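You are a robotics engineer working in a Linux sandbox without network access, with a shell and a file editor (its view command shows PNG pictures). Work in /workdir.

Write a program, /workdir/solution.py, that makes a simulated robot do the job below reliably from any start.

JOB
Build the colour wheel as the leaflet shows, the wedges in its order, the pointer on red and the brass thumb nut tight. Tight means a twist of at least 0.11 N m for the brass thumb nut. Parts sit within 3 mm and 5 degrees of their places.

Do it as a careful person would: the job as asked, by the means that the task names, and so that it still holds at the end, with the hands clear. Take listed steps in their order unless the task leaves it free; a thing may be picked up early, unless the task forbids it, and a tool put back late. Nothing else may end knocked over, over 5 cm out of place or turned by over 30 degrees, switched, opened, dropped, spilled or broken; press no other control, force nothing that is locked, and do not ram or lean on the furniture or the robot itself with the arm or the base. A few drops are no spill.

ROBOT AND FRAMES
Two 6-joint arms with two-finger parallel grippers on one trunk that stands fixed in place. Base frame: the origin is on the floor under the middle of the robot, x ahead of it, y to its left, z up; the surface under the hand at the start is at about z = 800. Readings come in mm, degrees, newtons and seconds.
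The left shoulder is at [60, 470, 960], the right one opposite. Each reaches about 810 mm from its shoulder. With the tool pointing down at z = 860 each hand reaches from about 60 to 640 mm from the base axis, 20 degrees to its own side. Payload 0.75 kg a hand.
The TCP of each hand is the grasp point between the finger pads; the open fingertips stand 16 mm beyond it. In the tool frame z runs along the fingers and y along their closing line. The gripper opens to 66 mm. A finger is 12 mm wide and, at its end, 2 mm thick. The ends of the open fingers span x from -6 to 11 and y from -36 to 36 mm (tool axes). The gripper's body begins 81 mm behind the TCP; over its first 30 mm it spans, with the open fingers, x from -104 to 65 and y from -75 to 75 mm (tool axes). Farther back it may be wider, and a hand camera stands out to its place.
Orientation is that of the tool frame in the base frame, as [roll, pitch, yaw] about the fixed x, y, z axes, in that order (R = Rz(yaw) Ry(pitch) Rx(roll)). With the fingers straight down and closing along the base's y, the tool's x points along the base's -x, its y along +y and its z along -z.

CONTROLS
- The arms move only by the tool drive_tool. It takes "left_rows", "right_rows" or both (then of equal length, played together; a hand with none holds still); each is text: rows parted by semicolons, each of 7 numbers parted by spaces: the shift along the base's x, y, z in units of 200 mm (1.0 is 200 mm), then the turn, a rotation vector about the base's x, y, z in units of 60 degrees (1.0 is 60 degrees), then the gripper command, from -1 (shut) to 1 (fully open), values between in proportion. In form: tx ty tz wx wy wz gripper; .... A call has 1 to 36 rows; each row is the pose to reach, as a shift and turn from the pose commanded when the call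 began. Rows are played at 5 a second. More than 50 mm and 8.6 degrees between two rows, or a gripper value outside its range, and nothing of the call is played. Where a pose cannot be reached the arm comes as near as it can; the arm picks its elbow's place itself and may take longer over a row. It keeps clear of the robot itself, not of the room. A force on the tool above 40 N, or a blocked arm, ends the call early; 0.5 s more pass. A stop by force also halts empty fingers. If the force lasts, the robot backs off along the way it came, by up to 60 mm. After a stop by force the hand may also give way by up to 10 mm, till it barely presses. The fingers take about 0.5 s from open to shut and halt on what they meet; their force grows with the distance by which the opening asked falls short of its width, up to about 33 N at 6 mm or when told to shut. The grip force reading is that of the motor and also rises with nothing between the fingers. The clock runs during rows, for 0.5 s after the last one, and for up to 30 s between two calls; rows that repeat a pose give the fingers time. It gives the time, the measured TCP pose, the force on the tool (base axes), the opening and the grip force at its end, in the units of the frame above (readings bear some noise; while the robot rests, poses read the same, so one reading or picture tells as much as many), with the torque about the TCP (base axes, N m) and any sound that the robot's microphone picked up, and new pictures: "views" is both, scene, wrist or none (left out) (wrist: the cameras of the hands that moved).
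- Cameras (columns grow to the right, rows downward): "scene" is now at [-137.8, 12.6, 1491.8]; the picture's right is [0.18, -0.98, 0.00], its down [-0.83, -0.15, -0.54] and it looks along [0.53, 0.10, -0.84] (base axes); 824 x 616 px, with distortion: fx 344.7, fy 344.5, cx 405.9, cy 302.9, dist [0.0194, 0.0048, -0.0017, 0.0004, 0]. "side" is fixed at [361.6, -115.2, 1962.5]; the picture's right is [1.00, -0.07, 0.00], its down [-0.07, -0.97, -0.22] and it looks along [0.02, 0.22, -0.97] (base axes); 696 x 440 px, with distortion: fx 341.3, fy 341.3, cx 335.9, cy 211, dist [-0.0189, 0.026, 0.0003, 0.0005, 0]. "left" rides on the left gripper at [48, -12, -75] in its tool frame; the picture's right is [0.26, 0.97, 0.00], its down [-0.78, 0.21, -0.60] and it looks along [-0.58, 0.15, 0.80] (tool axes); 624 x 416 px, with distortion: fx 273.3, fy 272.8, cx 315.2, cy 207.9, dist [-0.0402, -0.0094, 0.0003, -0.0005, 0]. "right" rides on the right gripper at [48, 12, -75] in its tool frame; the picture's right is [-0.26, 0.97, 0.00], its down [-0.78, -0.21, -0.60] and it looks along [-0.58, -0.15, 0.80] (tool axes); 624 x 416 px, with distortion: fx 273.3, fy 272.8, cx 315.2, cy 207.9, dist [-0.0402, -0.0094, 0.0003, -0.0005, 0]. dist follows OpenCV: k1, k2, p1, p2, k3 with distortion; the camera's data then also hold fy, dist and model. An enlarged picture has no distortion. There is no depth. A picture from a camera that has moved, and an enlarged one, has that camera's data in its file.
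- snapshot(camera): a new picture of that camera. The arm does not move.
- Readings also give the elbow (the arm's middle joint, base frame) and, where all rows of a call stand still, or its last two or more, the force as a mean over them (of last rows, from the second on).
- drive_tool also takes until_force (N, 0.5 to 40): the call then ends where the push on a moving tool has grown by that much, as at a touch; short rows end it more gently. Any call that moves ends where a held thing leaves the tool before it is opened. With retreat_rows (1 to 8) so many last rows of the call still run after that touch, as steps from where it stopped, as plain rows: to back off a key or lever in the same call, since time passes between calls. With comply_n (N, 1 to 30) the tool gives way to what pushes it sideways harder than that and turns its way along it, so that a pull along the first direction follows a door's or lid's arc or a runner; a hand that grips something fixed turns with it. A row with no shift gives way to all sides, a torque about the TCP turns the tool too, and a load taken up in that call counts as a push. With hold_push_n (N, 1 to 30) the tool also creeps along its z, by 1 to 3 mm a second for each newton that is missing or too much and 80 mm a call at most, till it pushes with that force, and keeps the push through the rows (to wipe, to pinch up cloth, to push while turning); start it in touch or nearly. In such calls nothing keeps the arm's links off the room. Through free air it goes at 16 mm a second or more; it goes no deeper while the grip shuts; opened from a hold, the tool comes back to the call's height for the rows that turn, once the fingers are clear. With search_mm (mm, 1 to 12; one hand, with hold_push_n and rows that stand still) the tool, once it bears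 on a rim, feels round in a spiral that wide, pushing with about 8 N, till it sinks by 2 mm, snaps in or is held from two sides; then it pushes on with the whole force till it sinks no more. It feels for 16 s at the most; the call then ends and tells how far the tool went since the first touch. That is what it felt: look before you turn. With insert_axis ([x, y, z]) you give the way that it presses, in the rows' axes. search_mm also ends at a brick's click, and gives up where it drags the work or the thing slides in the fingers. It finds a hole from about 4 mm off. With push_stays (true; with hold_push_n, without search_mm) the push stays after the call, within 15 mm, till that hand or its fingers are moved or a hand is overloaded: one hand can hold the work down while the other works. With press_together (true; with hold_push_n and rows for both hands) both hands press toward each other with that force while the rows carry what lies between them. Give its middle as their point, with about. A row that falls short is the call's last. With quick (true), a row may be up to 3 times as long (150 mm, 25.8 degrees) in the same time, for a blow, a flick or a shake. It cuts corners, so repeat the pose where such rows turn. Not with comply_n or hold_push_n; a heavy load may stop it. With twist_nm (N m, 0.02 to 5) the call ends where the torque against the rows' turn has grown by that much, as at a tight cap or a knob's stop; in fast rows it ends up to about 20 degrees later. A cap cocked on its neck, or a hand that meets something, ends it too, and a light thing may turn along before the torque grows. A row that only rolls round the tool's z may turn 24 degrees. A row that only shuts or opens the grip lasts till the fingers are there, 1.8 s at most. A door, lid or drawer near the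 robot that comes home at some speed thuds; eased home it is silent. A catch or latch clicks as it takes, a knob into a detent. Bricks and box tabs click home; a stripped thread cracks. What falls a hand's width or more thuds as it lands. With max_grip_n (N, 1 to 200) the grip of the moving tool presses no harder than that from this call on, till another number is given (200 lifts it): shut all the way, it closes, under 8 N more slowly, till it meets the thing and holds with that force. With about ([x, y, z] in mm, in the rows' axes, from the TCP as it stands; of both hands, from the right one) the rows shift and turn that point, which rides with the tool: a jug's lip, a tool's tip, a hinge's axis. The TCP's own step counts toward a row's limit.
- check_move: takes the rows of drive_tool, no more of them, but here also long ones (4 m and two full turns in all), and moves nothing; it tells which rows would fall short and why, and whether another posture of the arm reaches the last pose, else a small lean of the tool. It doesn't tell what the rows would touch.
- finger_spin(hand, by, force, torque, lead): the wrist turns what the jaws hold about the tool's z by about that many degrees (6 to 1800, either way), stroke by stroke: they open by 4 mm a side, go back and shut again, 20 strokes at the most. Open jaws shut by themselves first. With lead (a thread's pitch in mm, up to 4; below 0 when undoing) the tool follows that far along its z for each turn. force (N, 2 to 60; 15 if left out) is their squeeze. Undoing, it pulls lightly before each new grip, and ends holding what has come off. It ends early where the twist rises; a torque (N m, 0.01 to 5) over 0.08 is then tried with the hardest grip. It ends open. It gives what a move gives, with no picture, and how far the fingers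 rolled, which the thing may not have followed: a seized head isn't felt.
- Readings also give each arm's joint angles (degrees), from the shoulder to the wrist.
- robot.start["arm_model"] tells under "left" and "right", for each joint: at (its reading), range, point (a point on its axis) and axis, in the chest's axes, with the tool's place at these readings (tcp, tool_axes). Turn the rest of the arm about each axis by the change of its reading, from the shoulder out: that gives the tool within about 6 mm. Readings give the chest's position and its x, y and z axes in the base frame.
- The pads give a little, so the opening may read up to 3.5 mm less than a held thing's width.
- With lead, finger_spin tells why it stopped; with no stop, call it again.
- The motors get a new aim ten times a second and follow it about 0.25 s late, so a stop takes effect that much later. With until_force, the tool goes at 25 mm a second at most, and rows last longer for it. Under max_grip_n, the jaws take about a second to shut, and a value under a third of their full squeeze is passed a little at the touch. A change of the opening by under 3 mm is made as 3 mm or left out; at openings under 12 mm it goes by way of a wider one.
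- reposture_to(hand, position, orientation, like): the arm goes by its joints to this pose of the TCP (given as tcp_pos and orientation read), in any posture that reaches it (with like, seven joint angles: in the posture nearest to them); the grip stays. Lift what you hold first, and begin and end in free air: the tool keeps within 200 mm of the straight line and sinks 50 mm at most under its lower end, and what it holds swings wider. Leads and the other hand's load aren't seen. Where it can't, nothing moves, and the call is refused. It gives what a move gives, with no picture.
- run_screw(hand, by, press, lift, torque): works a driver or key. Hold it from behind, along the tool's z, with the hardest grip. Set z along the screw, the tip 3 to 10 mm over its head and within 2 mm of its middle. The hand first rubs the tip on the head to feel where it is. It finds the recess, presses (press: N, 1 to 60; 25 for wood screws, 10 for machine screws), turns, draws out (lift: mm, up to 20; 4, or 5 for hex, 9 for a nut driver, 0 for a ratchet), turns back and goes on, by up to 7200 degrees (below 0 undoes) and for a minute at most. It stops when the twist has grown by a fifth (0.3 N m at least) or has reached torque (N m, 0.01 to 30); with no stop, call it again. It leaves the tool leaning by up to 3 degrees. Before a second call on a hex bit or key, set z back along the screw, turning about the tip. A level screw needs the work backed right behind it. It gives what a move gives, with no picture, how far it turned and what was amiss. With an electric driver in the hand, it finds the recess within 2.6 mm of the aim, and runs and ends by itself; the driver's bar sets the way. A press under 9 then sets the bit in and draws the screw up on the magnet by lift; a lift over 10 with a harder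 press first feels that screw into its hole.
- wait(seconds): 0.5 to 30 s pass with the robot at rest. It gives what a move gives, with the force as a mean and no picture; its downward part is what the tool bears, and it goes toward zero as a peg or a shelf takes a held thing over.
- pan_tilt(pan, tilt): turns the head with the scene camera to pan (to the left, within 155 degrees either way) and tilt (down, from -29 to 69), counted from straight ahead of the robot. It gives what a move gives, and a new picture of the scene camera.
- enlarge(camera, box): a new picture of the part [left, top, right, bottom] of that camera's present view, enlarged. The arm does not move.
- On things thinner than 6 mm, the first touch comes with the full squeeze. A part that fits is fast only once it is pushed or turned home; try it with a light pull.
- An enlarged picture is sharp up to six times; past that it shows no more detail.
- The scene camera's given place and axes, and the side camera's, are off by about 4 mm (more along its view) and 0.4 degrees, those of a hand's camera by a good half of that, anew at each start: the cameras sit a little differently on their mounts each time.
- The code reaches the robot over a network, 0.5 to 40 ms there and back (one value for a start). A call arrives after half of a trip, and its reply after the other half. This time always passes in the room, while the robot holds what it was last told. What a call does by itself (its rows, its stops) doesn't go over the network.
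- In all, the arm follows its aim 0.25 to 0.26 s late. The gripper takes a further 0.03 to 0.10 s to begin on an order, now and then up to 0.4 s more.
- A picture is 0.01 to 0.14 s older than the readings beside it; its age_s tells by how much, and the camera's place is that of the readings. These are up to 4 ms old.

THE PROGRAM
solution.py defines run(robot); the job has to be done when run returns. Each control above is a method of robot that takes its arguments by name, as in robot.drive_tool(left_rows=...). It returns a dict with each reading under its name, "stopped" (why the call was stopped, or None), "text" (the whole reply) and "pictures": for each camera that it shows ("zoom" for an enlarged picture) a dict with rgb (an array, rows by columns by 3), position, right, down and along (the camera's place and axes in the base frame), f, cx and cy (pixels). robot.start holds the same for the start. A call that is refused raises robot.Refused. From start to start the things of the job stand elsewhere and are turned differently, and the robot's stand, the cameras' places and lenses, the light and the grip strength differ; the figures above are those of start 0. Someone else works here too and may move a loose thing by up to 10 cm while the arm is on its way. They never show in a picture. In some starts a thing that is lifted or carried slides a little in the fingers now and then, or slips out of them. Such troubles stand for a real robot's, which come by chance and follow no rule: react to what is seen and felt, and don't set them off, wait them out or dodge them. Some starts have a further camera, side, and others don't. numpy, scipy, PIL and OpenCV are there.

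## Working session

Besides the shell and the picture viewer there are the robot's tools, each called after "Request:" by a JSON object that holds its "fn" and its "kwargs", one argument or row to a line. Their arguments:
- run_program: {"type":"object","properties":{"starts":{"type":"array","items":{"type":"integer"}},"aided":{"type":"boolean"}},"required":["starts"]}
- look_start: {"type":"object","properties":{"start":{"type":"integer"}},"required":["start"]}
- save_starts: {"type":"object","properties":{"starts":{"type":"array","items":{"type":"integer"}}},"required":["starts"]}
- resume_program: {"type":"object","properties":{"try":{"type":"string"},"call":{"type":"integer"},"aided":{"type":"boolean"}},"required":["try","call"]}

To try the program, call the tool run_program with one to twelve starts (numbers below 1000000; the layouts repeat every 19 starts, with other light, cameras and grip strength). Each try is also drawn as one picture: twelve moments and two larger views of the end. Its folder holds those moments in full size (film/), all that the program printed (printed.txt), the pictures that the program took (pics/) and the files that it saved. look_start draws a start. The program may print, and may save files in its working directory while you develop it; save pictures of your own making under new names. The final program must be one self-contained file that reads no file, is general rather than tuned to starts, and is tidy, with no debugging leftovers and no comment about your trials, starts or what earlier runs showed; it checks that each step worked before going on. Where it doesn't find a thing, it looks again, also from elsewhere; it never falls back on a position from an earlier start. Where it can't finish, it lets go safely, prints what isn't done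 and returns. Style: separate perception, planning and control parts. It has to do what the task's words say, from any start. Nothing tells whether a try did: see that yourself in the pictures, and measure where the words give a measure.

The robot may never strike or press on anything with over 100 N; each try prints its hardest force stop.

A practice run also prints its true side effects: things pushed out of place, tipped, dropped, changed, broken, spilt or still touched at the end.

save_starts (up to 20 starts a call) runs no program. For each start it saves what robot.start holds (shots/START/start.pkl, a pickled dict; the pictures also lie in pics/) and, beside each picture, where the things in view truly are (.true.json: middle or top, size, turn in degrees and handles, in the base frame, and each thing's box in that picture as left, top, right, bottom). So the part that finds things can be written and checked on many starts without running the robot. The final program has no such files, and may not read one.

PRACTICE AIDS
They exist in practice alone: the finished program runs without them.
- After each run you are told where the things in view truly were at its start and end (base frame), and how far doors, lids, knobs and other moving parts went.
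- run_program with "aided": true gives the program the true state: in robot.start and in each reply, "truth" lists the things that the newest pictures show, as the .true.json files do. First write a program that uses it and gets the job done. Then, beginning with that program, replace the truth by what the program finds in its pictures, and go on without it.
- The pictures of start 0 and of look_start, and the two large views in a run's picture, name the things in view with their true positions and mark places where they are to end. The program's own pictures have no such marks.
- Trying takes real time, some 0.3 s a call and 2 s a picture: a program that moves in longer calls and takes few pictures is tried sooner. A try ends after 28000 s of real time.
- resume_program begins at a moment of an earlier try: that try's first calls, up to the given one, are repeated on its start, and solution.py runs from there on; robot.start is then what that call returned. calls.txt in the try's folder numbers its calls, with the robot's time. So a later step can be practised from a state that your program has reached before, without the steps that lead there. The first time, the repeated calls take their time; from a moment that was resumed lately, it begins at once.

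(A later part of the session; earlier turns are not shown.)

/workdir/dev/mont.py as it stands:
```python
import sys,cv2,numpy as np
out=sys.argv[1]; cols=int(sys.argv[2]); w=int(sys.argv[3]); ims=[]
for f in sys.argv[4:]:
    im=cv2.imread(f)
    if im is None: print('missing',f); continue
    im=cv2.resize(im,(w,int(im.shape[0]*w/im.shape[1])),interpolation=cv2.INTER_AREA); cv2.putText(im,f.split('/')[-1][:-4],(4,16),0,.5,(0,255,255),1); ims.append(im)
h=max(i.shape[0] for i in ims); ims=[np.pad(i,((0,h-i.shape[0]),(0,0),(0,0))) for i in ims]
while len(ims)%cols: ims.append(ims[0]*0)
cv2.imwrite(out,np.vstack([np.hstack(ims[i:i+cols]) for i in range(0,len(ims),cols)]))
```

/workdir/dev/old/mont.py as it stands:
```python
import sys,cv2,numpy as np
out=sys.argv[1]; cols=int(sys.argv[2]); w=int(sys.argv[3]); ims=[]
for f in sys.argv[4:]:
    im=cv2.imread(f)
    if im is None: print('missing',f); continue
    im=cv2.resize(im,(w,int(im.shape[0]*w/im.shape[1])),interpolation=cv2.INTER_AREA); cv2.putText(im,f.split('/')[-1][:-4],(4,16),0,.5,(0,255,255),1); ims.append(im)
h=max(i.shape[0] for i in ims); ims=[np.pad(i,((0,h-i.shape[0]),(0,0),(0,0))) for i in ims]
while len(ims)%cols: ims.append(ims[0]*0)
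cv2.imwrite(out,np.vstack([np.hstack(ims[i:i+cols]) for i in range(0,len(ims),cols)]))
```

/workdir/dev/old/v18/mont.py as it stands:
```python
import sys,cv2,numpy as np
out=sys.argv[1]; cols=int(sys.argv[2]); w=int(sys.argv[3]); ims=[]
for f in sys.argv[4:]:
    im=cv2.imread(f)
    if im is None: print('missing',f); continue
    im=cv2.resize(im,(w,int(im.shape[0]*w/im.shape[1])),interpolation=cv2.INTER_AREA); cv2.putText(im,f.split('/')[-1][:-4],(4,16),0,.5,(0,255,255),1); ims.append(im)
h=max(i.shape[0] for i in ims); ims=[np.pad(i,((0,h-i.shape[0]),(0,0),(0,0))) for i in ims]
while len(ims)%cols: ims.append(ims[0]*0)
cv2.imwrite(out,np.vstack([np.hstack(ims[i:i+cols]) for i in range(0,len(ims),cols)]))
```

```bash
cd /workdir; python3 dev/mont.py /workdir/v/m.png 3 620 runs/026_start{11,14,15,37,42,50}/leaflet.jpg; for s in 14 37 42; do echo == $s; cut -c1-150 runs/026_start$s/log.txt | grep -v -e '^survey' -e neighbour -e '^board' -e TRUE | grep -B14 -A14 TROUBLE; done
```

```text
== 14
62 held 0.79/0.79 59 [ 3.5 -0.5 14.8] [ 0.2 -0.   0.1] [-0.1 -0.1  0.4] gap 45.9
63 tray r 0.71 143 [-2.1 -0.5 -3.7] [ 0.1 -0.4 -0.4] t 323.7
   at [-0.3  0.3 -0.7] [-0.2  0.3 -0.1] F [2.6, 1.6, 3.8]
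64 held 0.77/0.77 58 [ 3.6 -0.4 14.1] [ 0.1  0.1 -0.7] [ 0.3 -0.5 -0.1] gap 45.9
65 tray r 0.81 120 [-0.1  0.  -0.1] [ 0.1 -0.1  0.1] t 326.5
   at [0.5 0.2 4.6] [ 0.1 -0.  -0.1] F [12.4, 18.2, -2.7]
   at [-0.   1.2  2.3] [ 0.5 -0.1 -0.2] F [5.7, 7.2, 10.7]
   at [-0.8  0.5  3.9] [-0.2  0.1  0.1] F [-2.7, -1.1, -5.0]
   at [ 1.8  1.5 10.2] [ 0.7 -0.5 -0.2] F [-4.1, -5.8, 9.1]
   at [1.1 0.4 0.5] [ 0.4 -0.4 -0.1] F [14.5, 21.3, -1.9]
   at [1.2 0.8 6.4] [ 0.5 -0.3 -0.4] F [-12.1, -15.3, 7.0]
   at [-1.1 -1.2  0.9] [-0.1  0.2  0.2] F [6.6, 11.5, -4.1]
   at [ 2.2 -0.3 10.5] [ 0.5 -0.4 -0.4] F [-9.6, -18.0, 7.1]
   at [ 1.  -0.1  0.8] [ 0.2 -0.5 -0.2] F [14.6, 20.8, -3.0]
TROUBLE the blue wedge did not go into its pocket
CHECKPOINT 188 recover t 354.0 cpu 21
66 held 0.80/0.80 60 [ 3.5 -0.5 14.7] [-0.1 -0.1  0.6] [-0.9  0.2  0.3] gap 45.6
67 wheel 0.68 406 [418.9 -22.5 827.8] yaw 0.7
CHECKPOINT 196 place t 362.4 cpu 26
== plan blue right 0.7  seat
68 held 0.74/0.74 56 [ 3.6 -0.3 14.8] [0.1 0.2 0. ] [-0.2  0.2 -0.2] gap 45.6
69 tray r 0.71 129 [ 0.3 -0.4  0.5] [-0.1  0.  -0.4] t 374.4
   at [-0.6  0.8 -0.2] [ 0.2 -0.   0. ] F [-0.4, -0.1, 2.3]
70 held 0.74/0.74 55 [ 3.7 -0.4 13.8] [ 0.1 -0.  -1. ] [ 0.6 -0.6  0.1] gap 45.6
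71 tray r 0.79 123 [-0.1  0.2 -0.4] [0.4 0.2 0. ] t 377.1
   at [0.2 0.1 0.1] [-0.1 -0.  -0.1] F [-13.4, -19.2, -1.3]
   at [0.2 1.1 1.6] [ 0.3  0.1 -0.2] F [7.3, 10.0, 10.7]
   at [-3.3  3.7 -0.1] [ 0.3 -0.2  0.1] F [1.5, 8.7, -4.6]
   at [-0.9  1.8  4.1] [0.6 0.  0.1] F [-12.3, -18.9, 3.0]
== 37
   at [ 1.6 -1.5 -0. ] [-0.   0.   0.2] F [8.1, -9.9, -6.0]
   at [ 1.4 -1.4  4.8] [-0.6 -0.4 -0.1] F [-13.4, 18.0, 1.5]
21 tray l 0.92 305 [ 0.6 -0.2  0.5] [ 0.  -0.3  0.7] t 140.0
22 SEAT orange 0.97/0.97 off 0.9 [ 0.  -0.5  1.1] [-1.9 -0.7 -0.1]
CHECKPOINT 73 <lambda> t 140.0 cpu 11
== plan yellow left 3.2 take lean 1 gap 65 seat
23 part yellow 0.97/0.97 [489.5 468.6 820.2] tilt 4.8 [ 0.2 -1.2  9. ] [-3.9 -1.6 -2. ]
24 part yellow 0.85/0.85 [489.  469.2 820.1] tilt 5.2 [-0.5  0.6 -0.1] [-1.4 -0.7 -0.1]
   at [ 0.6 -0.5  1.7] [ 0.1  0.1 -0.2] F [2.0, -0.2, 4.8]
   shut 45.7 47.0 26.6
25 held 0.93/0.93 52 [ 1.7 -0.  18.8] [-1.9 -0.   4.2] [-2.3 -8.8  0.1] gap 45.7
CHECKPOINT 81 place t 153.9 cpu 12
== plan yellow left 0.2  seat
26 held 0.89/0.89 66 [ 3.5  0.4 14.6] [ 1.9  0.5 -4.1] [ 3.4 11.7  0.9] gap 45.7
TROUBLE the yellow has slid in the fingers
CHECKPOINT 83 recover t 159.7 cpu 12
27 held 0.94/0.94 69 [ 3.   0.3 15.6] [-0.5 -0.1  0.9] [-0.3 -1.9 -0.1] gap 45.7
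28 wheel 0.87 451 [362.3  65.5 819.6] yaw -0.2
CHECKPOINT 91 place t 168.2 cpu 19
== plan yellow left 0.1  seat
29 held 0.92/0.92 69 [ 3.2  0.4 15. ] [ 0.2  0.1 -0.6] [ 0.6  1.5 -0. ] gap 45.7
30 tray l 0.97 163 [ 0.7  1.7 -0.7] [ 0.1  0.5 -0.2] t 182.0
   at [-0.8  0.3 -1.5] [ 0.3  0.1 -0.3] F [-2.9, 5.7, 1.6]
31 held 0.90/0.90 67 [ 3.2  0.4 14.9] [ 0.   0.  -0.1] [-0.   0.1  0. ] gap 45.7
32 tray l 0.95 135 [-0.2 -0.3  0.2] [-0.  -0.1 -0.3] t 184.4
   at [-0.3  1.  -1.4] [ 0.6 -0.1 -0. ] F [4.8, -8.2, -3.5]
   at [ 0.5 -0.9  3.4] [-0.3 -0.1 -0.1] F [1.5, -2.5, 6.9]
   at [-0.1 -1.6  1.7] [-0.4  0.   0.5] F [11.7, -19.1, -3.2]
   at [ 1.  -1.2  4.5] [-0.7  0.  -0.1] F [-9.8, 18.5, 1.8]
== 42
119 tray l 0.73 229 [-0.4  0.2 -0.2] [-0.3 -0.3 -0.1] t 649.5
   at [-0.4  0.2 -1.4] [ 0.1  0.1 -0.2] F [14.9, -22.1, -1.1]
   at [0.3 0.4 0.1] [-0.1  0.2  0. ] F [-2.4, 2.7, 1.8]
   at [ 0.6 -0.3  3.6] [-0.1 -0.3  0.1] F [3.6, -3.8, 4.3]
   at [-0.  -0.7  4.1] [-0.3 -0.2 -0.1] F [2.4, -3.8, 4.7]
   at [-0.  -1.   8.1] [-0.4 -0.4 -0.2] F [-3.1, 4.4, 7.6]
120 tray l 0.76 302 [ 0.1 -0.1 -0.3] [-0.2  0.7 -0. ] t 665.0
121 SEAT hub 1.00/1.00 off 0.5 [-0.4  0.7  2.9] [-0.1 -0.3  5.4]
CHECKPOINT 330 <lambda> t 665.0 cpu 39
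== plan pointer right 6.3 take lean 28 gap 42 spot [ 433.4 -384.7  822.8] tilt 15
122 part pointer 0.91/0.91 [ 626.9 -325.1  810.1] tilt 27.8 [  6.3 -10.   -8.6] [-4.1  2.1 -0.4]
123 part pointer 0.90/0.90 [ 629.4 -323.2  810.7] tilt 27.1 [2.5 1.8 0.7] [ 1.  -0.6 -0. ]
   at [ 0.3 -3.   7.7] [-0.2  0.2 -0.6] F [-19.0, -3.2, 4.7]
   shut 0.0 30.0 16.9
TROUBLE the fingers missed the pointer
CHECKPOINT 341 recover t 691.1 cpu 41
124 wheel 0.70 497 [492.6 -53.8 819.1] yaw -5.3
125 wheel 0.69 486 [493.1 -53.8 818.7] yaw -5.3
126 SEAT red 0.87/0.94 off 0.6 [-0.1 -0.3  0.3] [-0.3  0.9 -0.2]
127 SEAT orange 0.71/0.85 off 1.5 [ 0.8 -0.1 -1. ] [-1.2  0.3 -0.7]
128 SEAT yellow 1.00/1.00 off 1.0 [ 0.7 -0.4  0.3] [0.3 0.2 0.3]
129 SEAT green 0.95/0.95 off 1.1 [ 0.   0.3 -1. ] [ 0.9 -1.4 -0.6]
130 SEAT teal 0.91/0.91 off 0.8 [ 0.5 -0.   0.1] [-0.3 -1.   0.2]
131 SEAT blue 0.89/0.93 off 0.8 [-0.2 -0.8 -1.1] [-0.3 -1.   0.3]
132 SEAT purple 0.99/0.99 off 0.6 [ 0.1 -0.   0.1] [ 0.  -0.3  0.7]
133 SEAT pink 0.94/0.94 off 0.9 [ 0.2 -0.7 -0.1] [-0.6  1.1 -0.4]
134 SEAT hub 0.70/0.92 off 0.3 [-1.2 -0.2  0.9] [ 0.  -0.4  5.3]
CHECKPOINT 351 <lambda> t 699.7 cpu 48
== plan pointer right 9.3 take lean 39 gap 27 spot [ 453.5 -325.1  822.6] tilt 15
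```

View /workdir/v/m.png

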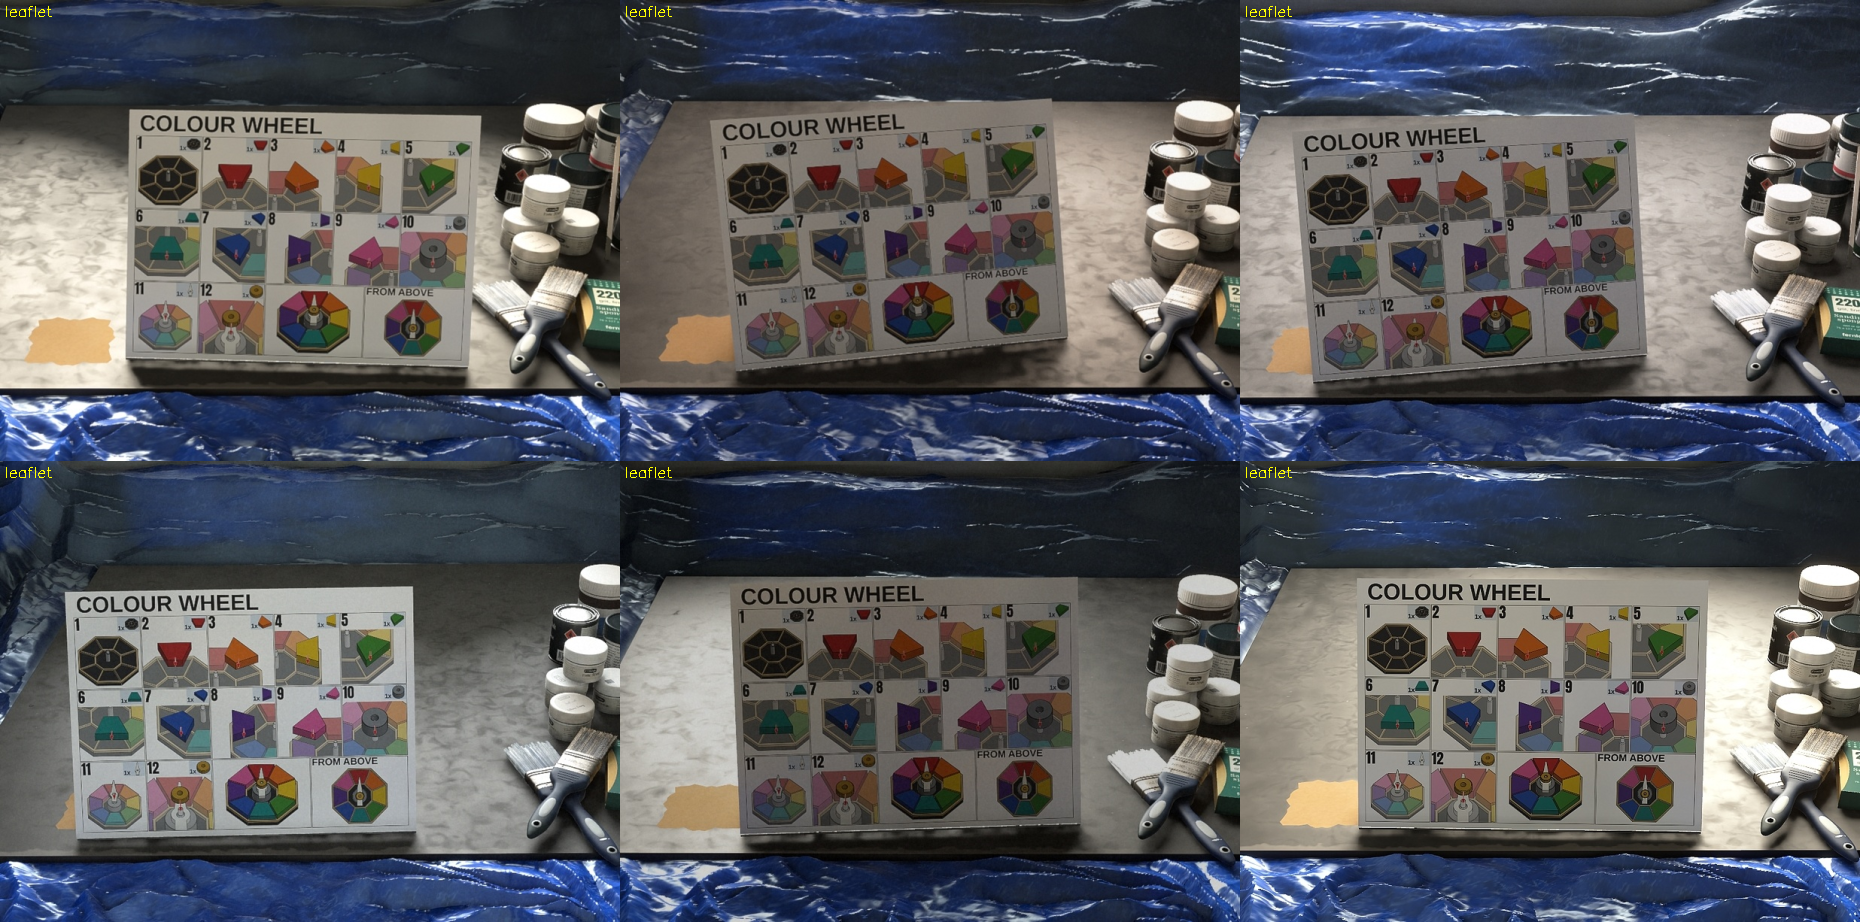

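View /workdir/runs/026_start42/film.png

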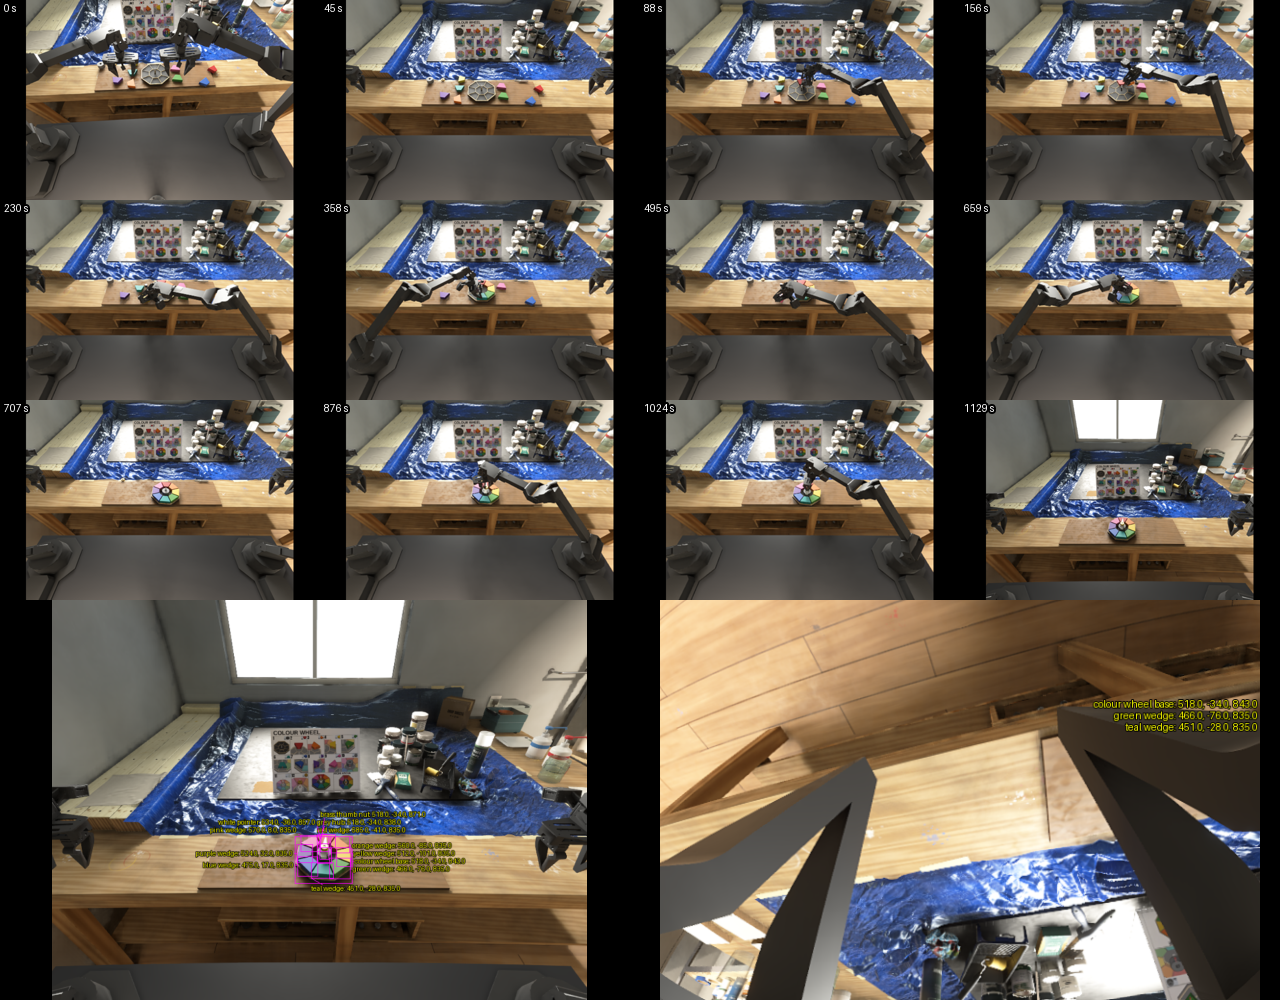

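```bash
cd /workdir; for s in 11 14 15 37 42 50; do echo == $s; cut -c1-120 runs/026_start$s/log.txt | grep -e twist -e SOUND | tail -9; done
```

```text
== 11
   twist 0.100 0.120 lag 0.33 Fz 7.1 gap 26.4 [ 465.6 -136.1  888.9]
   twist 0.217 0.148 lag 1.01 Fz 9.1 gap 26.4 [ 465.6 -136.2  888.7]
   twist 0.227 0.197 lag 0.79 Fz 9.1 gap 26.4 [ 465.8 -136.3  888.7]
   twist 0.229 0.229 lag 0.84 Fz 9.4 gap 26.4 [ 466.  -136.3  888.6]
   twist 0.260 0.291 lag 0.98 Fz 12.5 gap 26.4 [ 466.2 -136.3  888.3]
== 14
   twist 0.096 0.089 lag 0.46 Fz 6.5 gap 26.7 [424.4 -31.5 888.3]
   twist 0.064 0.067 lag 0.18 Fz 8.5 gap 26.7 [424.4 -31.3 887.9]
   twist 0.065 0.056 lag 0.33 Fz 8.0 gap 26.5 [424.5 -31.4 887.7]
   twist 0.171 0.150 lag 0.71 Fz 8.1 gap 26.2 [424.6 -31.4 887.6]
   twist 0.252 0.261 lag 1.10 Fz 3.4 gap 26.2 [424.6 -31.5 887.5]
   twist 0.337 0.345 lag 1.26 Fz 5.7 gap 26.2 [424.8 -31.6 887.1]
== 15
   twist 0.355 0.345 lag 1.28 Fz 10.2 gap 26.9 [468.1 -84.3 888. ]
== 37
   twist 0.229 0.220 lag 0.90 Fz 6.4 gap 27.0 [363.3  67.6 889.5]
   twist 0.121 0.127 lag 0.53 Fz 10.6 gap 26.9 [363.3  67.5 889.2]
   twist 0.058 0.067 lag 0.35 Fz 12.5 gap 26.7 [363.4  67.4 888.9]
   twist 0.030 0.076 lag 0.05 Fz 9.1 gap 26.5 [363.1  67.6 888.7]
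   twist 0.120 0.127 lag 0.43 Fz 10.0 gap 26.4 [363.1  67.4 888.5]
   twist 0.212 0.163 lag 0.70 Fz 9.7 gap 26.4 [363.1  67.4 888.6]
   twist 0.297 0.248 lag 1.07 Fz 7.6 gap 26.4 [363.1  67.3 888.6]
== 42
   twist -0.026 -0.005 lag -0.12 Fz 11.4 gap 26.6 [489.1 -61.4 887.5]
   twist 0.084 0.021 lag 0.27 Fz 14.7 gap 26.3 [489.2 -61.2 887.2]
   twist 0.193 0.209 lag 1.09 Fz 3.9 gap 26.3 [489.2 -61.2 887.2]
   twist 0.207 0.213 lag 0.80 Fz 8.4 gap 26.3 [489.4 -61.2 887.1]
   twist 0.242 0.239 lag 1.07 Fz 9.5 gap 26.3 [489.5 -61.2 887.1]
   twist 0.242 0.217 lag 0.77 Fz 7.9 gap 26.3 [489.6 -61.3 887.1]
   twist 0.240 0.255 lag 1.21 Fz 1.3 gap 26.3 [489.8 -61.3 887.2]
   twist 0.330 0.299 lag 1.27 Fz 11.9 gap 26.3 [490.  -61.2 887. ]
== 50
   twist 0.202 0.211 lag 1.23 Fz 5.2 gap 26.8 [459.1 -56.2 890.6]
   twist 0.215 0.198 lag 0.86 Fz 8.2 gap 26.8 [459.3 -56.1 890.5]
   twist 0.150 0.162 lag 0.49 Fz 13.5 gap 26.8 [459.7 -55.7 889.9]
   twist 0.175 0.198 lag 0.93 Fz 10.0 gap 26.8 [459.9 -55.5 889.8]
   twist 0.192 0.137 lag 1.03 Fz 4.5 gap 26.8 [460.  -55.6 889.8]
   twist 0.121 0.120 lag 0.81 Fz 2.0 gap 26.4 [460.  -55.8 889.7]
   twist 0.090 0.043 lag 0.48 Fz 12.1 gap 26.4 [460.2 -56.  889.4]
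   twist 0.207 0.218 lag 0.75 Fz 5.5 gap 26.4 [460.2 -56.  889.3]
   twist 0.271 0.250 lag 1.26 Fz 6.9 gap 26.4 [460.2 -56.1 889.3]
```

Request:
{"fn": "run_program", "kwargs": {
  "starts": [57,58,59,63,64,65,74]
}}

```text
start 57: the program ran to its end; ended at 755 s after 417 calls; force stops 0; side effects: none; picture: runs/027_start57/film.png
truly, at the start (base frame, mm): colour wheel base middle [407.0, 76.0, 843.0], turned -90.0 degrees; red wedge middle [498.0, -176.0, 820.0], turned -82.0 degrees; orange wedge middle [362.0, 232.0, 820.0], turned 180.0 degrees; yellow wedge middle [316.0, 469.0, 820.0], turned 45.0 degrees; green wedge middle [361.0, -73.0, 820.0], turned 170.0 degrees; teal wedge middle [501.0, 341.0, 820.0], turned 18.0 degrees; blue wedge middle [400.0, -336.0, 818.0], turned -177.0 degrees; purple wedge middle [380.0, 364.0, 820.0], turned -25.0 degrees; pink wedge middle [513.0, -98.0, 820.0], turned -110.0 degrees; grey hub middle [468.0, 249.0, 823.0], turned -62.0 degrees; white pointer middle [359.0, -240.0, 814.0], turned 106.0 degrees; brass thumb nut middle [528.0, 435.0, 812.0], turned -152.0 degrees; colour wheel work board middle [407.0, 76.0, 804.0], turned -90.0 degrees
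truly, at the end (base frame, mm): colour wheel base middle [404.0, 86.0, 843.0], turned -91.0 degrees; red wedge middle [471.0, 85.0, 835.0], turned -1.0 degrees; orange wedge middle [450.0, 38.0, 835.0], turned -46.0 degrees; yellow wedge middle [402.0, 19.0, 835.0], turned -91.0 degrees; green wedge middle [356.0, 40.0, 835.0], turned -136.0 degrees; teal wedge middle [337.0, 87.0, 835.0], turned 179.0 degrees; blue wedge middle [358.0, 135.0, 835.0], turned 134.0 degrees; purple wedge middle [405.0, 152.0, 835.0], turned 89.0 degrees; pink wedge middle [452.0, 132.0, 835.0], turned 43.0 degrees; grey hub middle [404.0, 86.0, 838.0], turned -78.0 degrees; white pointer middle [420.0, 86.0, 857.0], turned -90.0 degrees; brass thumb nut middle [404.0, 86.0, 871.0], turned -166.0 degrees
undone []

start 58: the program ran to its end; ended at 1165 s after 593 calls; force stops 0; side effects: none; picture: runs/027_start58/film.png
truly, at the start (base frame, mm): colour wheel base middle [516.0, -130.0, 843.0], turned -90.0 degrees; red wedge middle [590.0, -386.0, 820.0], turned 45.0 degrees; orange wedge middle [424.0, 38.0, 820.0], turned 87.0 degrees; yellow wedge middle [641.0, 124.0, 821.0], turned 107.0 degrees; green wedge middle [481.0, -295.0, 820.0], turned -15.0 degrees; teal wedge middle [576.0, 48.0, 820.0], turned -87.0 degrees; blue wedge middle [434.0, -401.0, 820.0], turned -142.0 degrees; purple wedge middle [508.0, 239.0, 820.0], turned 51.0 degrees; pink wedge middle [584.0, -287.0, 820.0], turned 15.0 degrees; grey hub middle [420.0, 212.0, 823.0], turned -179.0 degrees; white pointer middle [561.0, -540.0, 810.0], turned -104.0 degrees; brass thumb nut middle [638.0, 203.0, 812.0], turned -66.0 degrees; colour wheel work board middle [516.0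, -130.0, 804.0], turned -90.0 degrees
truly, at the end (base frame, mm): colour wheel base middle [513.0, -140.0, 843.0], turned -97.0 degrees; red wedge middle [580.0, -149.0, 835.0], turned -8.0 degrees; orange wedge middle [555.0, -193.0, 835.0], turned -53.0 degrees; yellow wedge middle [504.0, -206.0, 835.0], turned -98.0 degrees; green wedge middle [461.0, -181.0, 835.0], turned -142.0 degrees; teal wedge middle [447.0, -131.0, 835.0], turned 173.0 degrees; blue wedge middle [473.0, -87.0, 835.0], turned 128.0 degrees; purple wedge middle [522.0, -74.0, 835.0], turned 82.0 degrees; pink wedge middle [566.0, -99.0, 835.0], turned 38.0 degrees; grey hub middle [513.0, -140.0, 838.0], turned -23.0 degrees; white pointer middle [530.0, -142.0, 857.0], turned -99.0 degrees; brass thumb nut middle [513.0, -140.0, 871.0], turned -38.0 degrees
Trying again: the left arm stopped early: stopped in row 7 (left hand): the held thing left the tool; the commanded pose is now the measured one
A part has slipped from the fingers.
Trying again: the left arm stopped early: left hand out of reach, approached as far as the arm can
Trying again: the left arm stopped early: left hand out of reach, approached as far as the arm can
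undone []

start 59: the program ran to its end; ended at 921 s after 506 calls; force stops 0; side effects: none; picture: runs/027_start59/film.png
truly, at the start (base frame, mm): colour wheel base middle [416.0, -80.0, 843.0], turned -90.0 degrees; red wedge middle [439.0, -281.0, 820.0], turned 81.0 degrees; orange wedge middle [442.0, 187.0, 820.0], turned -108.0 degrees; yellow wedge middle [529.0, 343.0, 816.0], turned -140.0 degrees; green wedge middle [320.0, -223.0, 820.0], turned 71.0 degrees; teal wedge middle [512.0, 72.0, 820.0], turned -3.0 degrees; blue wedge middle [331.0, -449.0, 820.0], turned -53.0 degrees; purple wedge middle [332.0, 201.0, 820.0], turned 105.0 degrees; pink wedge middle [548.0, -337.0, 821.0], turned 179.0 degrees; grey hub middle [436.0, 301.0, 823.0], turned 96.0 degrees; white pointer middle [522.0, -489.0, 813.0], turned -158.0 degrees; brass thumb nut middle [359.0, 125.0, 817.0], turned -40.0 degrees; colour wheel work board middle [416.0, -80.0, 804.0], turned -90.0 degrees
truly, at the end (base frame, mm): colour wheel base middle [405.0, -89.0, 843.0], turned -88.0 degrees; red wedge middle [473.0, -87.0, 835.0], turned 2.0 degrees; orange wedge middle [454.0, -134.0, 835.0], turned -43.0 degrees; yellow wedge middle [408.0, -155.0, 835.0], turned -88.0 degrees; green wedge middle [360.0, -137.0, 835.0], turned -133.0 degrees; teal wedge middle [339.0, -90.0, 835.0], turned -178.0 degrees; blue wedge middle [357.0, -42.0, 835.0], turned 137.0 degrees; purple wedge middle [404.0, -22.0, 835.0], turned 92.0 degrees; pink wedge middle [451.0, -40.0, 835.0], turned 47.0 degrees; grey hub middle [406.0, -89.0, 838.0], turned -100.0 degrees; white pointer middle [421.0, -88.0, 857.0], turned -89.0 degrees; brass thumb nut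 middle [405.0, -89.0, 871.0], turned -58.0 degrees
Trying again: the red is no longer where it was
Trying again: the left arm stopped early: stopped in row 10 (left hand): the held thing left the tool; the commanded pose is now the measured one
A part has slipped from the fingers.
undone []

start 63: the program ran to its end; ended at 865 s after 491 calls; force stops 0; side effects: none; picture: runs/027_start63/film.png
truly, at the start (base frame, mm): colour wheel base middle [366.0, 20.0, 843.0], turned -90.0 degrees; red wedge middle [334.0, -206.0, 820.0], turned -90.0 degrees; orange wedge middle [283.0, 168.0, 820.0], turned -100.0 degrees; yellow wedge middle [354.0, 302.0, 820.0], turned -8.0 degrees; green wedge middle [289.0, -130.0, 820.0], turned 166.0 degrees; teal wedge middle [418.0, 175.0, 820.0], turned 0.0 degrees; blue wedge middle [302.0, -307.0, 820.0], turned -5.0 degrees; purple wedge middle [274.0, 308.0, 820.0], turned -18.0 degrees; pink wedge middle [416.0, -128.0, 820.0], turned 170.0 degrees; grey hub middle [439.0, 411.0, 823.0], turned -25.0 degrees; white pointer middle [446.0, -237.0, 814.0], turned 28.0 degrees; brass thumb nut middle [327.0, 405.0, 817.0], turned 81.0 degrees; colour wheel work board middle [366.0, 20.0, 804.0], turned -90.0 degrees
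truly, at the end (base frame, mm): colour wheel base middle [357.0, 28.0, 843.0], turned -98.0 degrees; red wedge middle [423.0, 20.0, 835.0], turned -8.0 degrees; orange wedge middle [398.0, -24.0, 835.0], turned -53.0 degrees; yellow wedge middle [349.0, -38.0, 835.0], turned -98.0 degrees; green wedge middle [304.0, -12.0, 835.0], turned -143.0 degrees; teal wedge middle [291.0, 38.0, 835.0], turned 172.0 degrees; blue wedge middle [316.0, 82.0, 835.0], turned 128.0 degrees; purple wedge middle [365.0, 95.0, 835.0], turned 82.0 degrees; pink wedge middle [410.0, 69.0, 835.0], turned 37.0 degrees; grey hub middle [358.0, 29.0, 838.0], turned 0.0 degrees; white pointer middle [373.0, 27.0, 857.0], turned -99.0 degrees; brass thumb nut middle [357.0, 28.0, 871.0], turned 0.0 degrees
The orange does not sit in its place.
Trying again: the fingers missed the orange
undone []

start 64: the program ran to its end; ended at 1504 s after 721 calls; force stops 0; side effects: none; picture: runs/027_start64/film.png
truly, at the start (base frame, mm): colour wheel base middle [316.0, -80.0, 843.0], turned -90.0 degrees; red wedge middle [247.0, -321.0, 820.0], turned -16.0 degrees; orange wedge middle [266.0, 86.0, 820.0], turned -65.0 degrees; yellow wedge middle [445.0, 178.0, 821.0], turned -104.0 degrees; green wedge middle [271.0, -230.0, 820.0], turned 170.0 degrees; teal wedge middle [436.0, 76.0, 821.0], turned 166.0 degrees; blue wedge middle [277.0, -497.0, 817.0], turned -128.0 degrees; purple wedge middle [248.0, 172.0, 820.0], turned 2.0 degrees; pink wedge middle [366.0, -228.0, 820.0], turned 170.0 degrees; grey hub middle [411.0, 329.0, 821.0], turned 121.0 degrees; white pointer middle [357.0, -382.0, 814.0], turned -111.0 degrees; brass thumb nut middle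 [294.0, 335.0, 808.0], turned 112.0 degrees; colour wheel work board middle [316.0, -80.0, 804.0], turned -90.0 degrees
truly, at the end (base frame, mm): colour wheel base middle [315.0, -81.0, 843.0], turned -90.0 degrees; red wedge middle [382.0, -81.0, 835.0], turned 0.0 degrees; orange wedge middle [362.0, -128.0, 835.0], turned -46.0 degrees; yellow wedge middle [315.0, -148.0, 835.0], turned -90.0 degrees; green wedge middle [267.0, -128.0, 835.0], turned -136.0 degrees; teal wedge middle [248.0, -80.0, 835.0], turned 180.0 degrees; blue wedge middle [268.0, -33.0, 835.0], turned 134.0 degrees; purple wedge middle [316.0, -15.0, 835.0], turned 89.0 degrees; pink wedge middle [363.0, -35.0, 835.0], turned 44.0 degrees; grey hub middle [315.0, -81.0, 838.0], turned -30.0 degrees; white pointer middle [330.0, -82.0, 857.0], turned -91.0 degrees; brass thumb nut middle [294.0, 335.0, 808.0], turned 112.0 degrees; colour wheel work board middle [316.0, -80.0, 804.0], turned -90.0 degrees
Trying again: the yellow wedge did not go into its pocket
Trying again: the right arm stopped early: stopped in row 15 (right hand): the held thing left the tool; the commanded pose is now the measured one
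A part has slipped from the fingers.
Trying again: the left arm stopped early: left hand out of reach, approached as far as the arm can
Trying again: the left arm stopped early: left hand out of reach, approached as far as the arm can
Trying again: the left arm stopped early: left hand out of reach, approached as far as the arm can
Trying again: the left arm stopped early: left hand out of reach, approached as far as the arm can
Trying again: the left arm stopped early: left hand out of reach, approached as far as the arm can
Trying again: the left arm stopped early: left hand out of reach, approached as far as the arm can
Trying again: the left arm stopped early: left hand out of reach, approached as far as the arm can
Trying again: the left arm stopped early: left hand out of reach, approached as far as the arm can
Trying again: the left arm stopped early: left hand out of reach, approached as far as the arm can
Trying again: the left arm stopped early: left hand out of reach, approached as far as the arm can
Trying again: the left arm stopped early: left hand out of reach, approached as far as the arm can
Trying again: the left arm stopped early: left hand out of reach, approached as far as the arm can
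Trying again: the left arm stopped early: left hand out of reach, approached as far as the arm can
undone ['put on the nut', 'tighten the nut']

start 65: the program ran to its end; ended at 829 s after 451 calls; force stops 0; side effects: none; picture: runs/027_start65/film.png
truly, at the start (base frame, mm): colour wheel base middle [465.0, 60.0, 843.0], turned -90.0 degrees; red wedge middle [546.0, -190.0, 820.0], turned -86.0 degrees; orange wedge middle [409.0, 217.0, 820.0], turned 147.0 degrees; yellow wedge middle [544.0, 318.0, 820.0], turned 25.0 degrees; green wedge middle [421.0, -91.0, 820.0], turned 170.0 degrees; teal wedge middle [562.0, 217.0, 820.0], turned 107.0 degrees; blue wedge middle [435.0, -217.0, 820.0], turned -76.0 degrees; purple wedge middle [419.0, 319.0, 820.0], turned -10.0 degrees; pink wedge middle [516.0, -88.0, 820.0], turned 170.0 degrees; grey hub middle [582.0, 446.0, 822.0], turned 60.0 degrees; white pointer middle [516.0, -298.0, 814.0], turned 83.0 degrees; brass thumb nut middle [364.0, 470.0, 809.0], turned 146.0 degrees; colour wheel work board middle [465.0, 60.0, 804.0], turned -90.0 degrees
truly, at the end (base frame, mm): colour wheel base middle [456.0, 63.0, 843.0], turned -95.0 degrees; red wedge middle [523.0, 58.0, 835.0], turned -5.0 degrees; orange wedge middle [499.0, 12.0, 835.0], turned -50.0 degrees; yellow wedge middle [451.0, -3.0, 835.0], turned -94.0 degrees; green wedge middle [404.0, 21.0, 835.0], turned -140.0 degrees; teal wedge middle [389.0, 69.0, 835.0], turned 175.0 degrees; blue wedge middle [413.0, 115.0, 835.0], turned 130.0 degrees; purple wedge middle [462.0, 130.0, 835.0], turned 85.0 degrees; pink wedge middle [508.0, 107.0, 835.0], turned 40.0 degrees; grey hub middle [456.0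, 64.0, 838.0], turned -5.0 degrees; white pointer middle [473.0, 62.0, 857.0], turned -95.0 degrees; brass thumb nut middle [456.0, 63.0, 871.0], turned -99.0 degrees
undone []

start 74: the program ran to its end; ended at 829 s after 486 calls; force stops 0; side effects: none; picture: runs/027_start74/film.png
truly, at the start (base frame, mm): colour wheel base middle [316.0, -30.0, 843.0], turned -90.0 degrees; red wedge middle [383.0, -440.0, 817.0], turned 93.0 degrees; orange wedge middle [271.0, 125.0, 820.0], turned -180.0 degrees; yellow wedge middle [374.0, 156.0, 820.0], turned -160.0 degrees; green wedge middle [389.0, -312.0, 820.0], turned 65.0 degrees; teal wedge middle [442.0, 315.0, 819.0], turned -86.0 degrees; blue wedge middle [242.0, -355.0, 820.0], turned 42.0 degrees; purple wedge middle [271.0, 230.0, 820.0], turned -10.0 degrees; pink wedge middle [303.0, -217.0, 820.0], turned 105.0 degrees; grey hub middle [235.0, 388.0, 819.0], turned 91.0 degrees; white pointer middle [354.0, -375.0, 814.0], turned -90.0 degrees; brass thumb nut middle [314.0, 350.0, 817.0], turned 28.0 degrees; colour wheel work board middle [316.0, -30.0, 804.0], turned -90.0 degrees
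truly, at the end (base frame, mm): colour wheel base middle [313.0, -18.0, 843.0], turned -91.0 degrees; red wedge middle [380.0, -19.0, 835.0], turned -1.0 degrees; orange wedge middle [359.0, -65.0, 835.0], turned -46.0 degrees; yellow wedge middle [312.0, -85.0, 835.0], turned -90.0 degrees; green wedge middle [265.0, -65.0, 835.0], turned -135.0 degrees; teal wedge middle [246.0, -17.0, 835.0], turned 179.0 degrees; blue wedge middle [267.0, 30.0, 835.0], turned 134.0 degrees; purple wedge middle [313.0, 49.0, 835.0], turned 88.0 degrees; pink wedge middle [360.0, 29.0, 835.0], turned 44.0 degrees; grey hub middle [313.0, -17.0, 838.0], turned -58.0 degrees; white pointer middle [329.0, -19.0, 857.0], turned -92.0 degrees; brass thumb nut middle [313.0, -18.0, 871.0], turned -122.0 degrees
The green does not sit in its place.
The teal does not sit in its place.
undone []
```

```bash
cd /workdir; f(){ cut -c1-170 runs/027_start$1/log.txt | grep -v -e '^survey' -e neighbour -e '^board' -e TRUE; }; f 64 | grep -n -m1 -B25 -A50 'out of reach' | grep -v SEAT; grep -n -i -m3 'reach' runs/027_start64/calls.txt | cut -c1-400
```

```text
291-134 part pointer 0.80/0.80 [ 324.5 -124.2  855.5] tilt 1.7 [ 2.6 -1.2  7.8] [-0.3  2.2 -1.1]
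292-135 part pointer 0.81/0.81 [ 324.2 -124.1  854.4] tilt 1.5 [-0.3  0.1 -1.1] [0.2 0.3 0.1]
293-   at [-0.7  0.2 -1.2] [-0.4  0.2 -0.2] F [2.9, 1.8, 3.7]
294-   shut 14.8 15.0 23.0
295-136 held 0.85/0.85 47 [-22.8   0.1  15.2] [ 0.2  0.1 -0.2] [-0.1 -1.  -0.6] gap 14.8
296-CHECKPOINT 367 place t 683.4 cpu 62
297-== plan pointer right 0.0  seat
298-137 held 0.72/0.72 40 [-23.    0.1  15.3] [-0.1  0.   0.1] [-0.4  0.3  0.1] gap 14.8
299-138 tray r 0.73 217 [-0.8  1.4 -2.4] [ 0.6 -0.   0.1] t 685.9
300-   at [ 0.4 -0.8  0.1] [-0.  -0.1 -0. ] F [1.3, 2.6, 4.7]
301-139 held 0.78/0.78 43 [-22.8   0.1  15. ] [ 0.2  0.  -0.2] [-0.  -0.1 -0. ] gap 14.8
302-140 tray r 0.73 190 [ 0.5 -0.   0.4] [-0.2  0.3 -0. ] t 688.5
303-   at [-0.2 -0.2 -0.8] [-0.2  0.   0.1] F [-7.9, -11.9, -1.7]
304-   at [-0.2 -0.1 -0.4] [-0.2  0.1 -0. ] F [0.8, -0.1, 3.3]
305-   at [ 3.2 -0.3  2.2] [ 0.1 -0.1 -0.3] F [3.5, 1.7, 9.5]
306-   at [ 3.4 -0.1  4.1] [ 0.2 -0.1 -0.3] F [4.2, 1.8, 12.5]
307-141 tray r 0.66 349 [-0.4  0.3 -0.1] [0.  0.4 0. ] t 701.0
309-CHECKPOINT 379 <lambda> t 701.0 cpu 65
310-== plan nut left 5.1 take lean 16 gap 46 seat
311-143 part nut 0.81/0.75 [303.7 344.1 814.3] tilt 1.9 [6.8 2.  5.6] [2.4 2.  0. ]
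312-== plan nut left 4.9 take lean 17 gap 46 seat
313-144 part nut 0.88/0.88 [297.8 341.3 811.8] tilt 1.2 [-6.  -2.8 -2.5] [-2.9  0.8 -0. ]
314-== plan nut left 4.7 take lean 16 gap 46 seat
315-145 part nut 0.84/0.78 [303.8 343.8 814.1] tilt 1.8 [6.1 2.5 2.3] [ 2.7 -1.1 -0. ]
316:TROUBLE the left arm stopped early: left hand out of reach, approached as far as the arm can
317-CHECKPOINT 390 recover t 749.5 cpu 69
318-146 wheel 0.63 484 [326.7 -79.5 820.8] yaw -0.6
319-147 wheel 0.63 475 [327.3 -79.5 820.4] yaw -0.3
320-148 wheel 0.64 492 [327.1 -79.7 820.4] yaw -0.6
321-149 wheel 0.64 484 [326.6 -79.5 821. ] yaw -0.7
322-150 wheel 0.62 470 [327.3 -79.6 820.5] yaw -0.3
323-151 wheel 0.64 487 [327.  -79.6 820.6] yaw -0.7
333-CHECKPOINT 408 align_pointer t 762.3 cpu 82
334-161 tray r 0.81 268 [ 1.9 -1.9 -0.1] [ 0.3  0.1 -0.3] t 783.3
335-162 tray r 0.80 230 [ 0.2 -0.   0. ] [-0.2 -0.3 -0.1] t 800.5
337-CHECKPOINT 421 <lambda> t 800.5 cpu 83
338-== plan nut left 4.9 take lean 16 gap 46 seat
339-164 part nut 0.88/0.87 [297.8 341.5 811.2] tilt 0.6 [-6.  -2.3 -2.9] [-2.1  0.8 -0.1]
340-== plan nut left 4.8 take lean 16 gap 46 seat
341-165 part nut 0.83/0.77 [303.9 343.8 814. ] tilt 1.9 [6.  2.3 2.8] [ 2.1 -1.  -0. ]
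342-== plan nut left 4.8 take lean 16 gap 46 seat
343-166 part nut 0.88/0.86 [298.  341.2 811.6] tilt 1.0 [-5.9 -2.6 -2.4] [-2.5  1.1 -0.1]
344-TROUBLE the left arm stopped early: left hand out of reach, approached as far as the arm can
345-CHECKPOINT 431 recover t 837.8 cpu 86
346-167 wheel 0.63 482 [327.1 -79.7 820.2] yaw -0.6
347-168 wheel 0.62 473 [327.5 -79.6 819.8] yaw -0.5
348-169 wheel 0.64 492 [327.7 -79.8 819.6] yaw -0.6
349-170 wheel 0.64 486 [327.6 -79.7 819.7] yaw -0.6
350-171 wheel 0.63 477 [327.6 -79.7 819.7] yaw -0.5
351-172 wheel 0.65 495 [327.4 -79.8 819.9] yaw -0.6
361-CHECKPOINT 448 <lambda> t 848.1 cpu 99
362-== plan nut left 4.7 take lean 16 gap 46 seat
363-182 part nut 0.80/0.74 [303.8 343.7 814. ] tilt 1.8 [5.8 2.5 2.4] [ 2.4 -0.9 -0. ]
364-== plan nut left 4.9 take lean 16 gap 46 seat
365-183 part nut 0.87/0.86 [297.9 341.5 811.6] tilt 1.0 [-5.9 -2.2 -2.4] [-2.4  0.7 -0.1]
366-== plan nut left 4.8 take lean 16 gap 46 seat
```

```bash
cd /workdir; f(){ cut -c1-170 runs/027_start$1/log.txt | grep -v -e '^survey' -e neighbour -e '^board' -e TRUE; }; f 58 | grep -n -B14 -A14 'TROUBLE' | grep -v SEAT
```

```text
223-CHECKPOINT 279 draw_near t 553.5 cpu 25
224-CHECKPOINT 279 <lambda> t 553.5 cpu 25
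225-== plan hub left 2.9 take lean 14 gap 66 spot [435.8  -7.8 823. ] tilt 0
226-101 part hub 1.00/1.00 [416.2 202.4 829.4] tilt 1.8 [ 7.6  0.6 -6.5] [-2.6 -0.2  0. ]
227-== plan hub left 2.9 take lean 13 gap 66 spot [435.8  -7.8 823. ] tilt 0
228-102 part hub 0.97/0.97 [412.7 206.4 826.9] tilt 2.2 [-3.4  4.  -2.5] [ 2.1 -2.1  0. ]
229-== plan hub left 2.9 take lean 13 gap 66 spot [435.8  -7.8 823. ] tilt 0
230-103 part hub 0.98/0.98 [415.3 202.1 830.9] tilt 1.6 [ 2.6 -4.3  4. ] [-0.8  0.6 -0. ]
231-104 part hub 1.00/1.00 [414.  202.5 829.8] tilt 1.3 [-1.2  0.5 -1.1] [ 1.2  0.5 -0. ]
232-   at [ 0.1  0.  -0.3] [-0.1 -0.  -0.4] F [-1.3, 2.1, 3.3]
233-   shut 49.1 50.0 20.9
234-   STOP 291 drive_tool stopped in row 7 (left hand): the held thing left the tool; the commanded pose is now the measured one
235:TROUBLE the left arm stopped early: stopped in row 7 (left hand): the held thing left the tool; the commanded pose is now the measured one
236-CHECKPOINT 291 recover t 587.8 cpu 27
237-105 wheel 0.69 429 [ 519.4 -132.5  822. ] yaw -0.5
238-106 wheel 0.66 411 [ 519.  -132.4  822.8] yaw -0.5
239-107 wheel 0.66 413 [ 520.1 -132.5  821.8] yaw -0.5
248-CHECKPOINT 303 <lambda> t 597.0 cpu 35
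249-== plan hub left 2.9 take lean 9 gap 66 spot [435.7  12.6 823. ] tilt 0
250-116 part hub 1.00/1.00 [416.6 202.6 828.2] tilt 1.0 [-2.6 -9.2 -4.3] [-0.3  0.7  0. ]
251-== plan hub left 2.9 take lean 9 gap 66 spot [435.7  12.6 823. ] tilt 0
252-117 part hub 1.00/1.00 [413.8 206.9 825.7] tilt 2.1 [-2.9  4.3 -2.5] [ 0.6  0.9 -0. ]
253-== plan hub left 2.9 take lean 13 gap 66 spot [435.4  -7.4 823. ] tilt 0
254-118 part hub 1.00/1.00 [417.  203.4 827.7] tilt 2.0 [ 3.2 -3.5  2.1] [-0.7  0.1  0. ]
255:TROUBLE the left arm stopped early: left hand out of reach, approached as far as the arm can
256-CHECKPOINT 312 recover t 639.4 cpu 36
257-119 wheel 0.70 432 [ 519.2 -132.4  822.1] yaw -0.5
258-120 wheel 0.70 435 [ 519.2 -132.5  822.1] yaw -0.5
267-CHECKPOINT 323 <lambda> t 649.8 cpu 43
268-== plan hub left 2.9 take lean 13 gap 66 spot [438.3  -6.1 823. ] tilt 0
269-129 part hub 1.00/1.00 [414.  208.7 825. ] tilt 2.8 [-3.   5.3 -2.7] [ 2.5 -1.9 -0.1]
270-== plan hub left 2.9 take lean 12 gap 66 spot [438.3  -6.1 823. ] tilt 0
271-130 part hub 1.00/1.00 [417.2 201.8 829.6] tilt 0.5 [ 3.2 -6.9  4.6] [-3.1  0.3  0. ]
272-== plan hub left 3.0 take lean 10 gap 66 spot [438.5  13.9 823. ] tilt 0
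273-131 part hub 0.98/0.98 [413.8 207.  825.7] tilt 1.3 [-3.4  5.3 -3.9] [ 1.4 -1.   0. ]
274:TROUBLE the left arm stopped early: left hand out of reach, approached as far as the arm can
275-CHECKPOINT 333 recover t 696.7 cpu 44
276-132 wheel 0.70 436 [ 519.1 -132.5  822.3] yaw -0.6
277-133 wheel 0.70 435 [ 519.1 -132.5  822.3] yaw -0.6
286-CHECKPOINT 345 <lambda> t 709.7 cpu 50
287-== plan hub left 3.0 take lean 9 gap 66 spot [439.1  14.2 823. ] tilt 0
288-142 part hub 1.00/1.00 [416.4 201.9 829.8] tilt 0.5 [ 2.6 -5.1  4.1] [-1.3  0.2  0. ]
```

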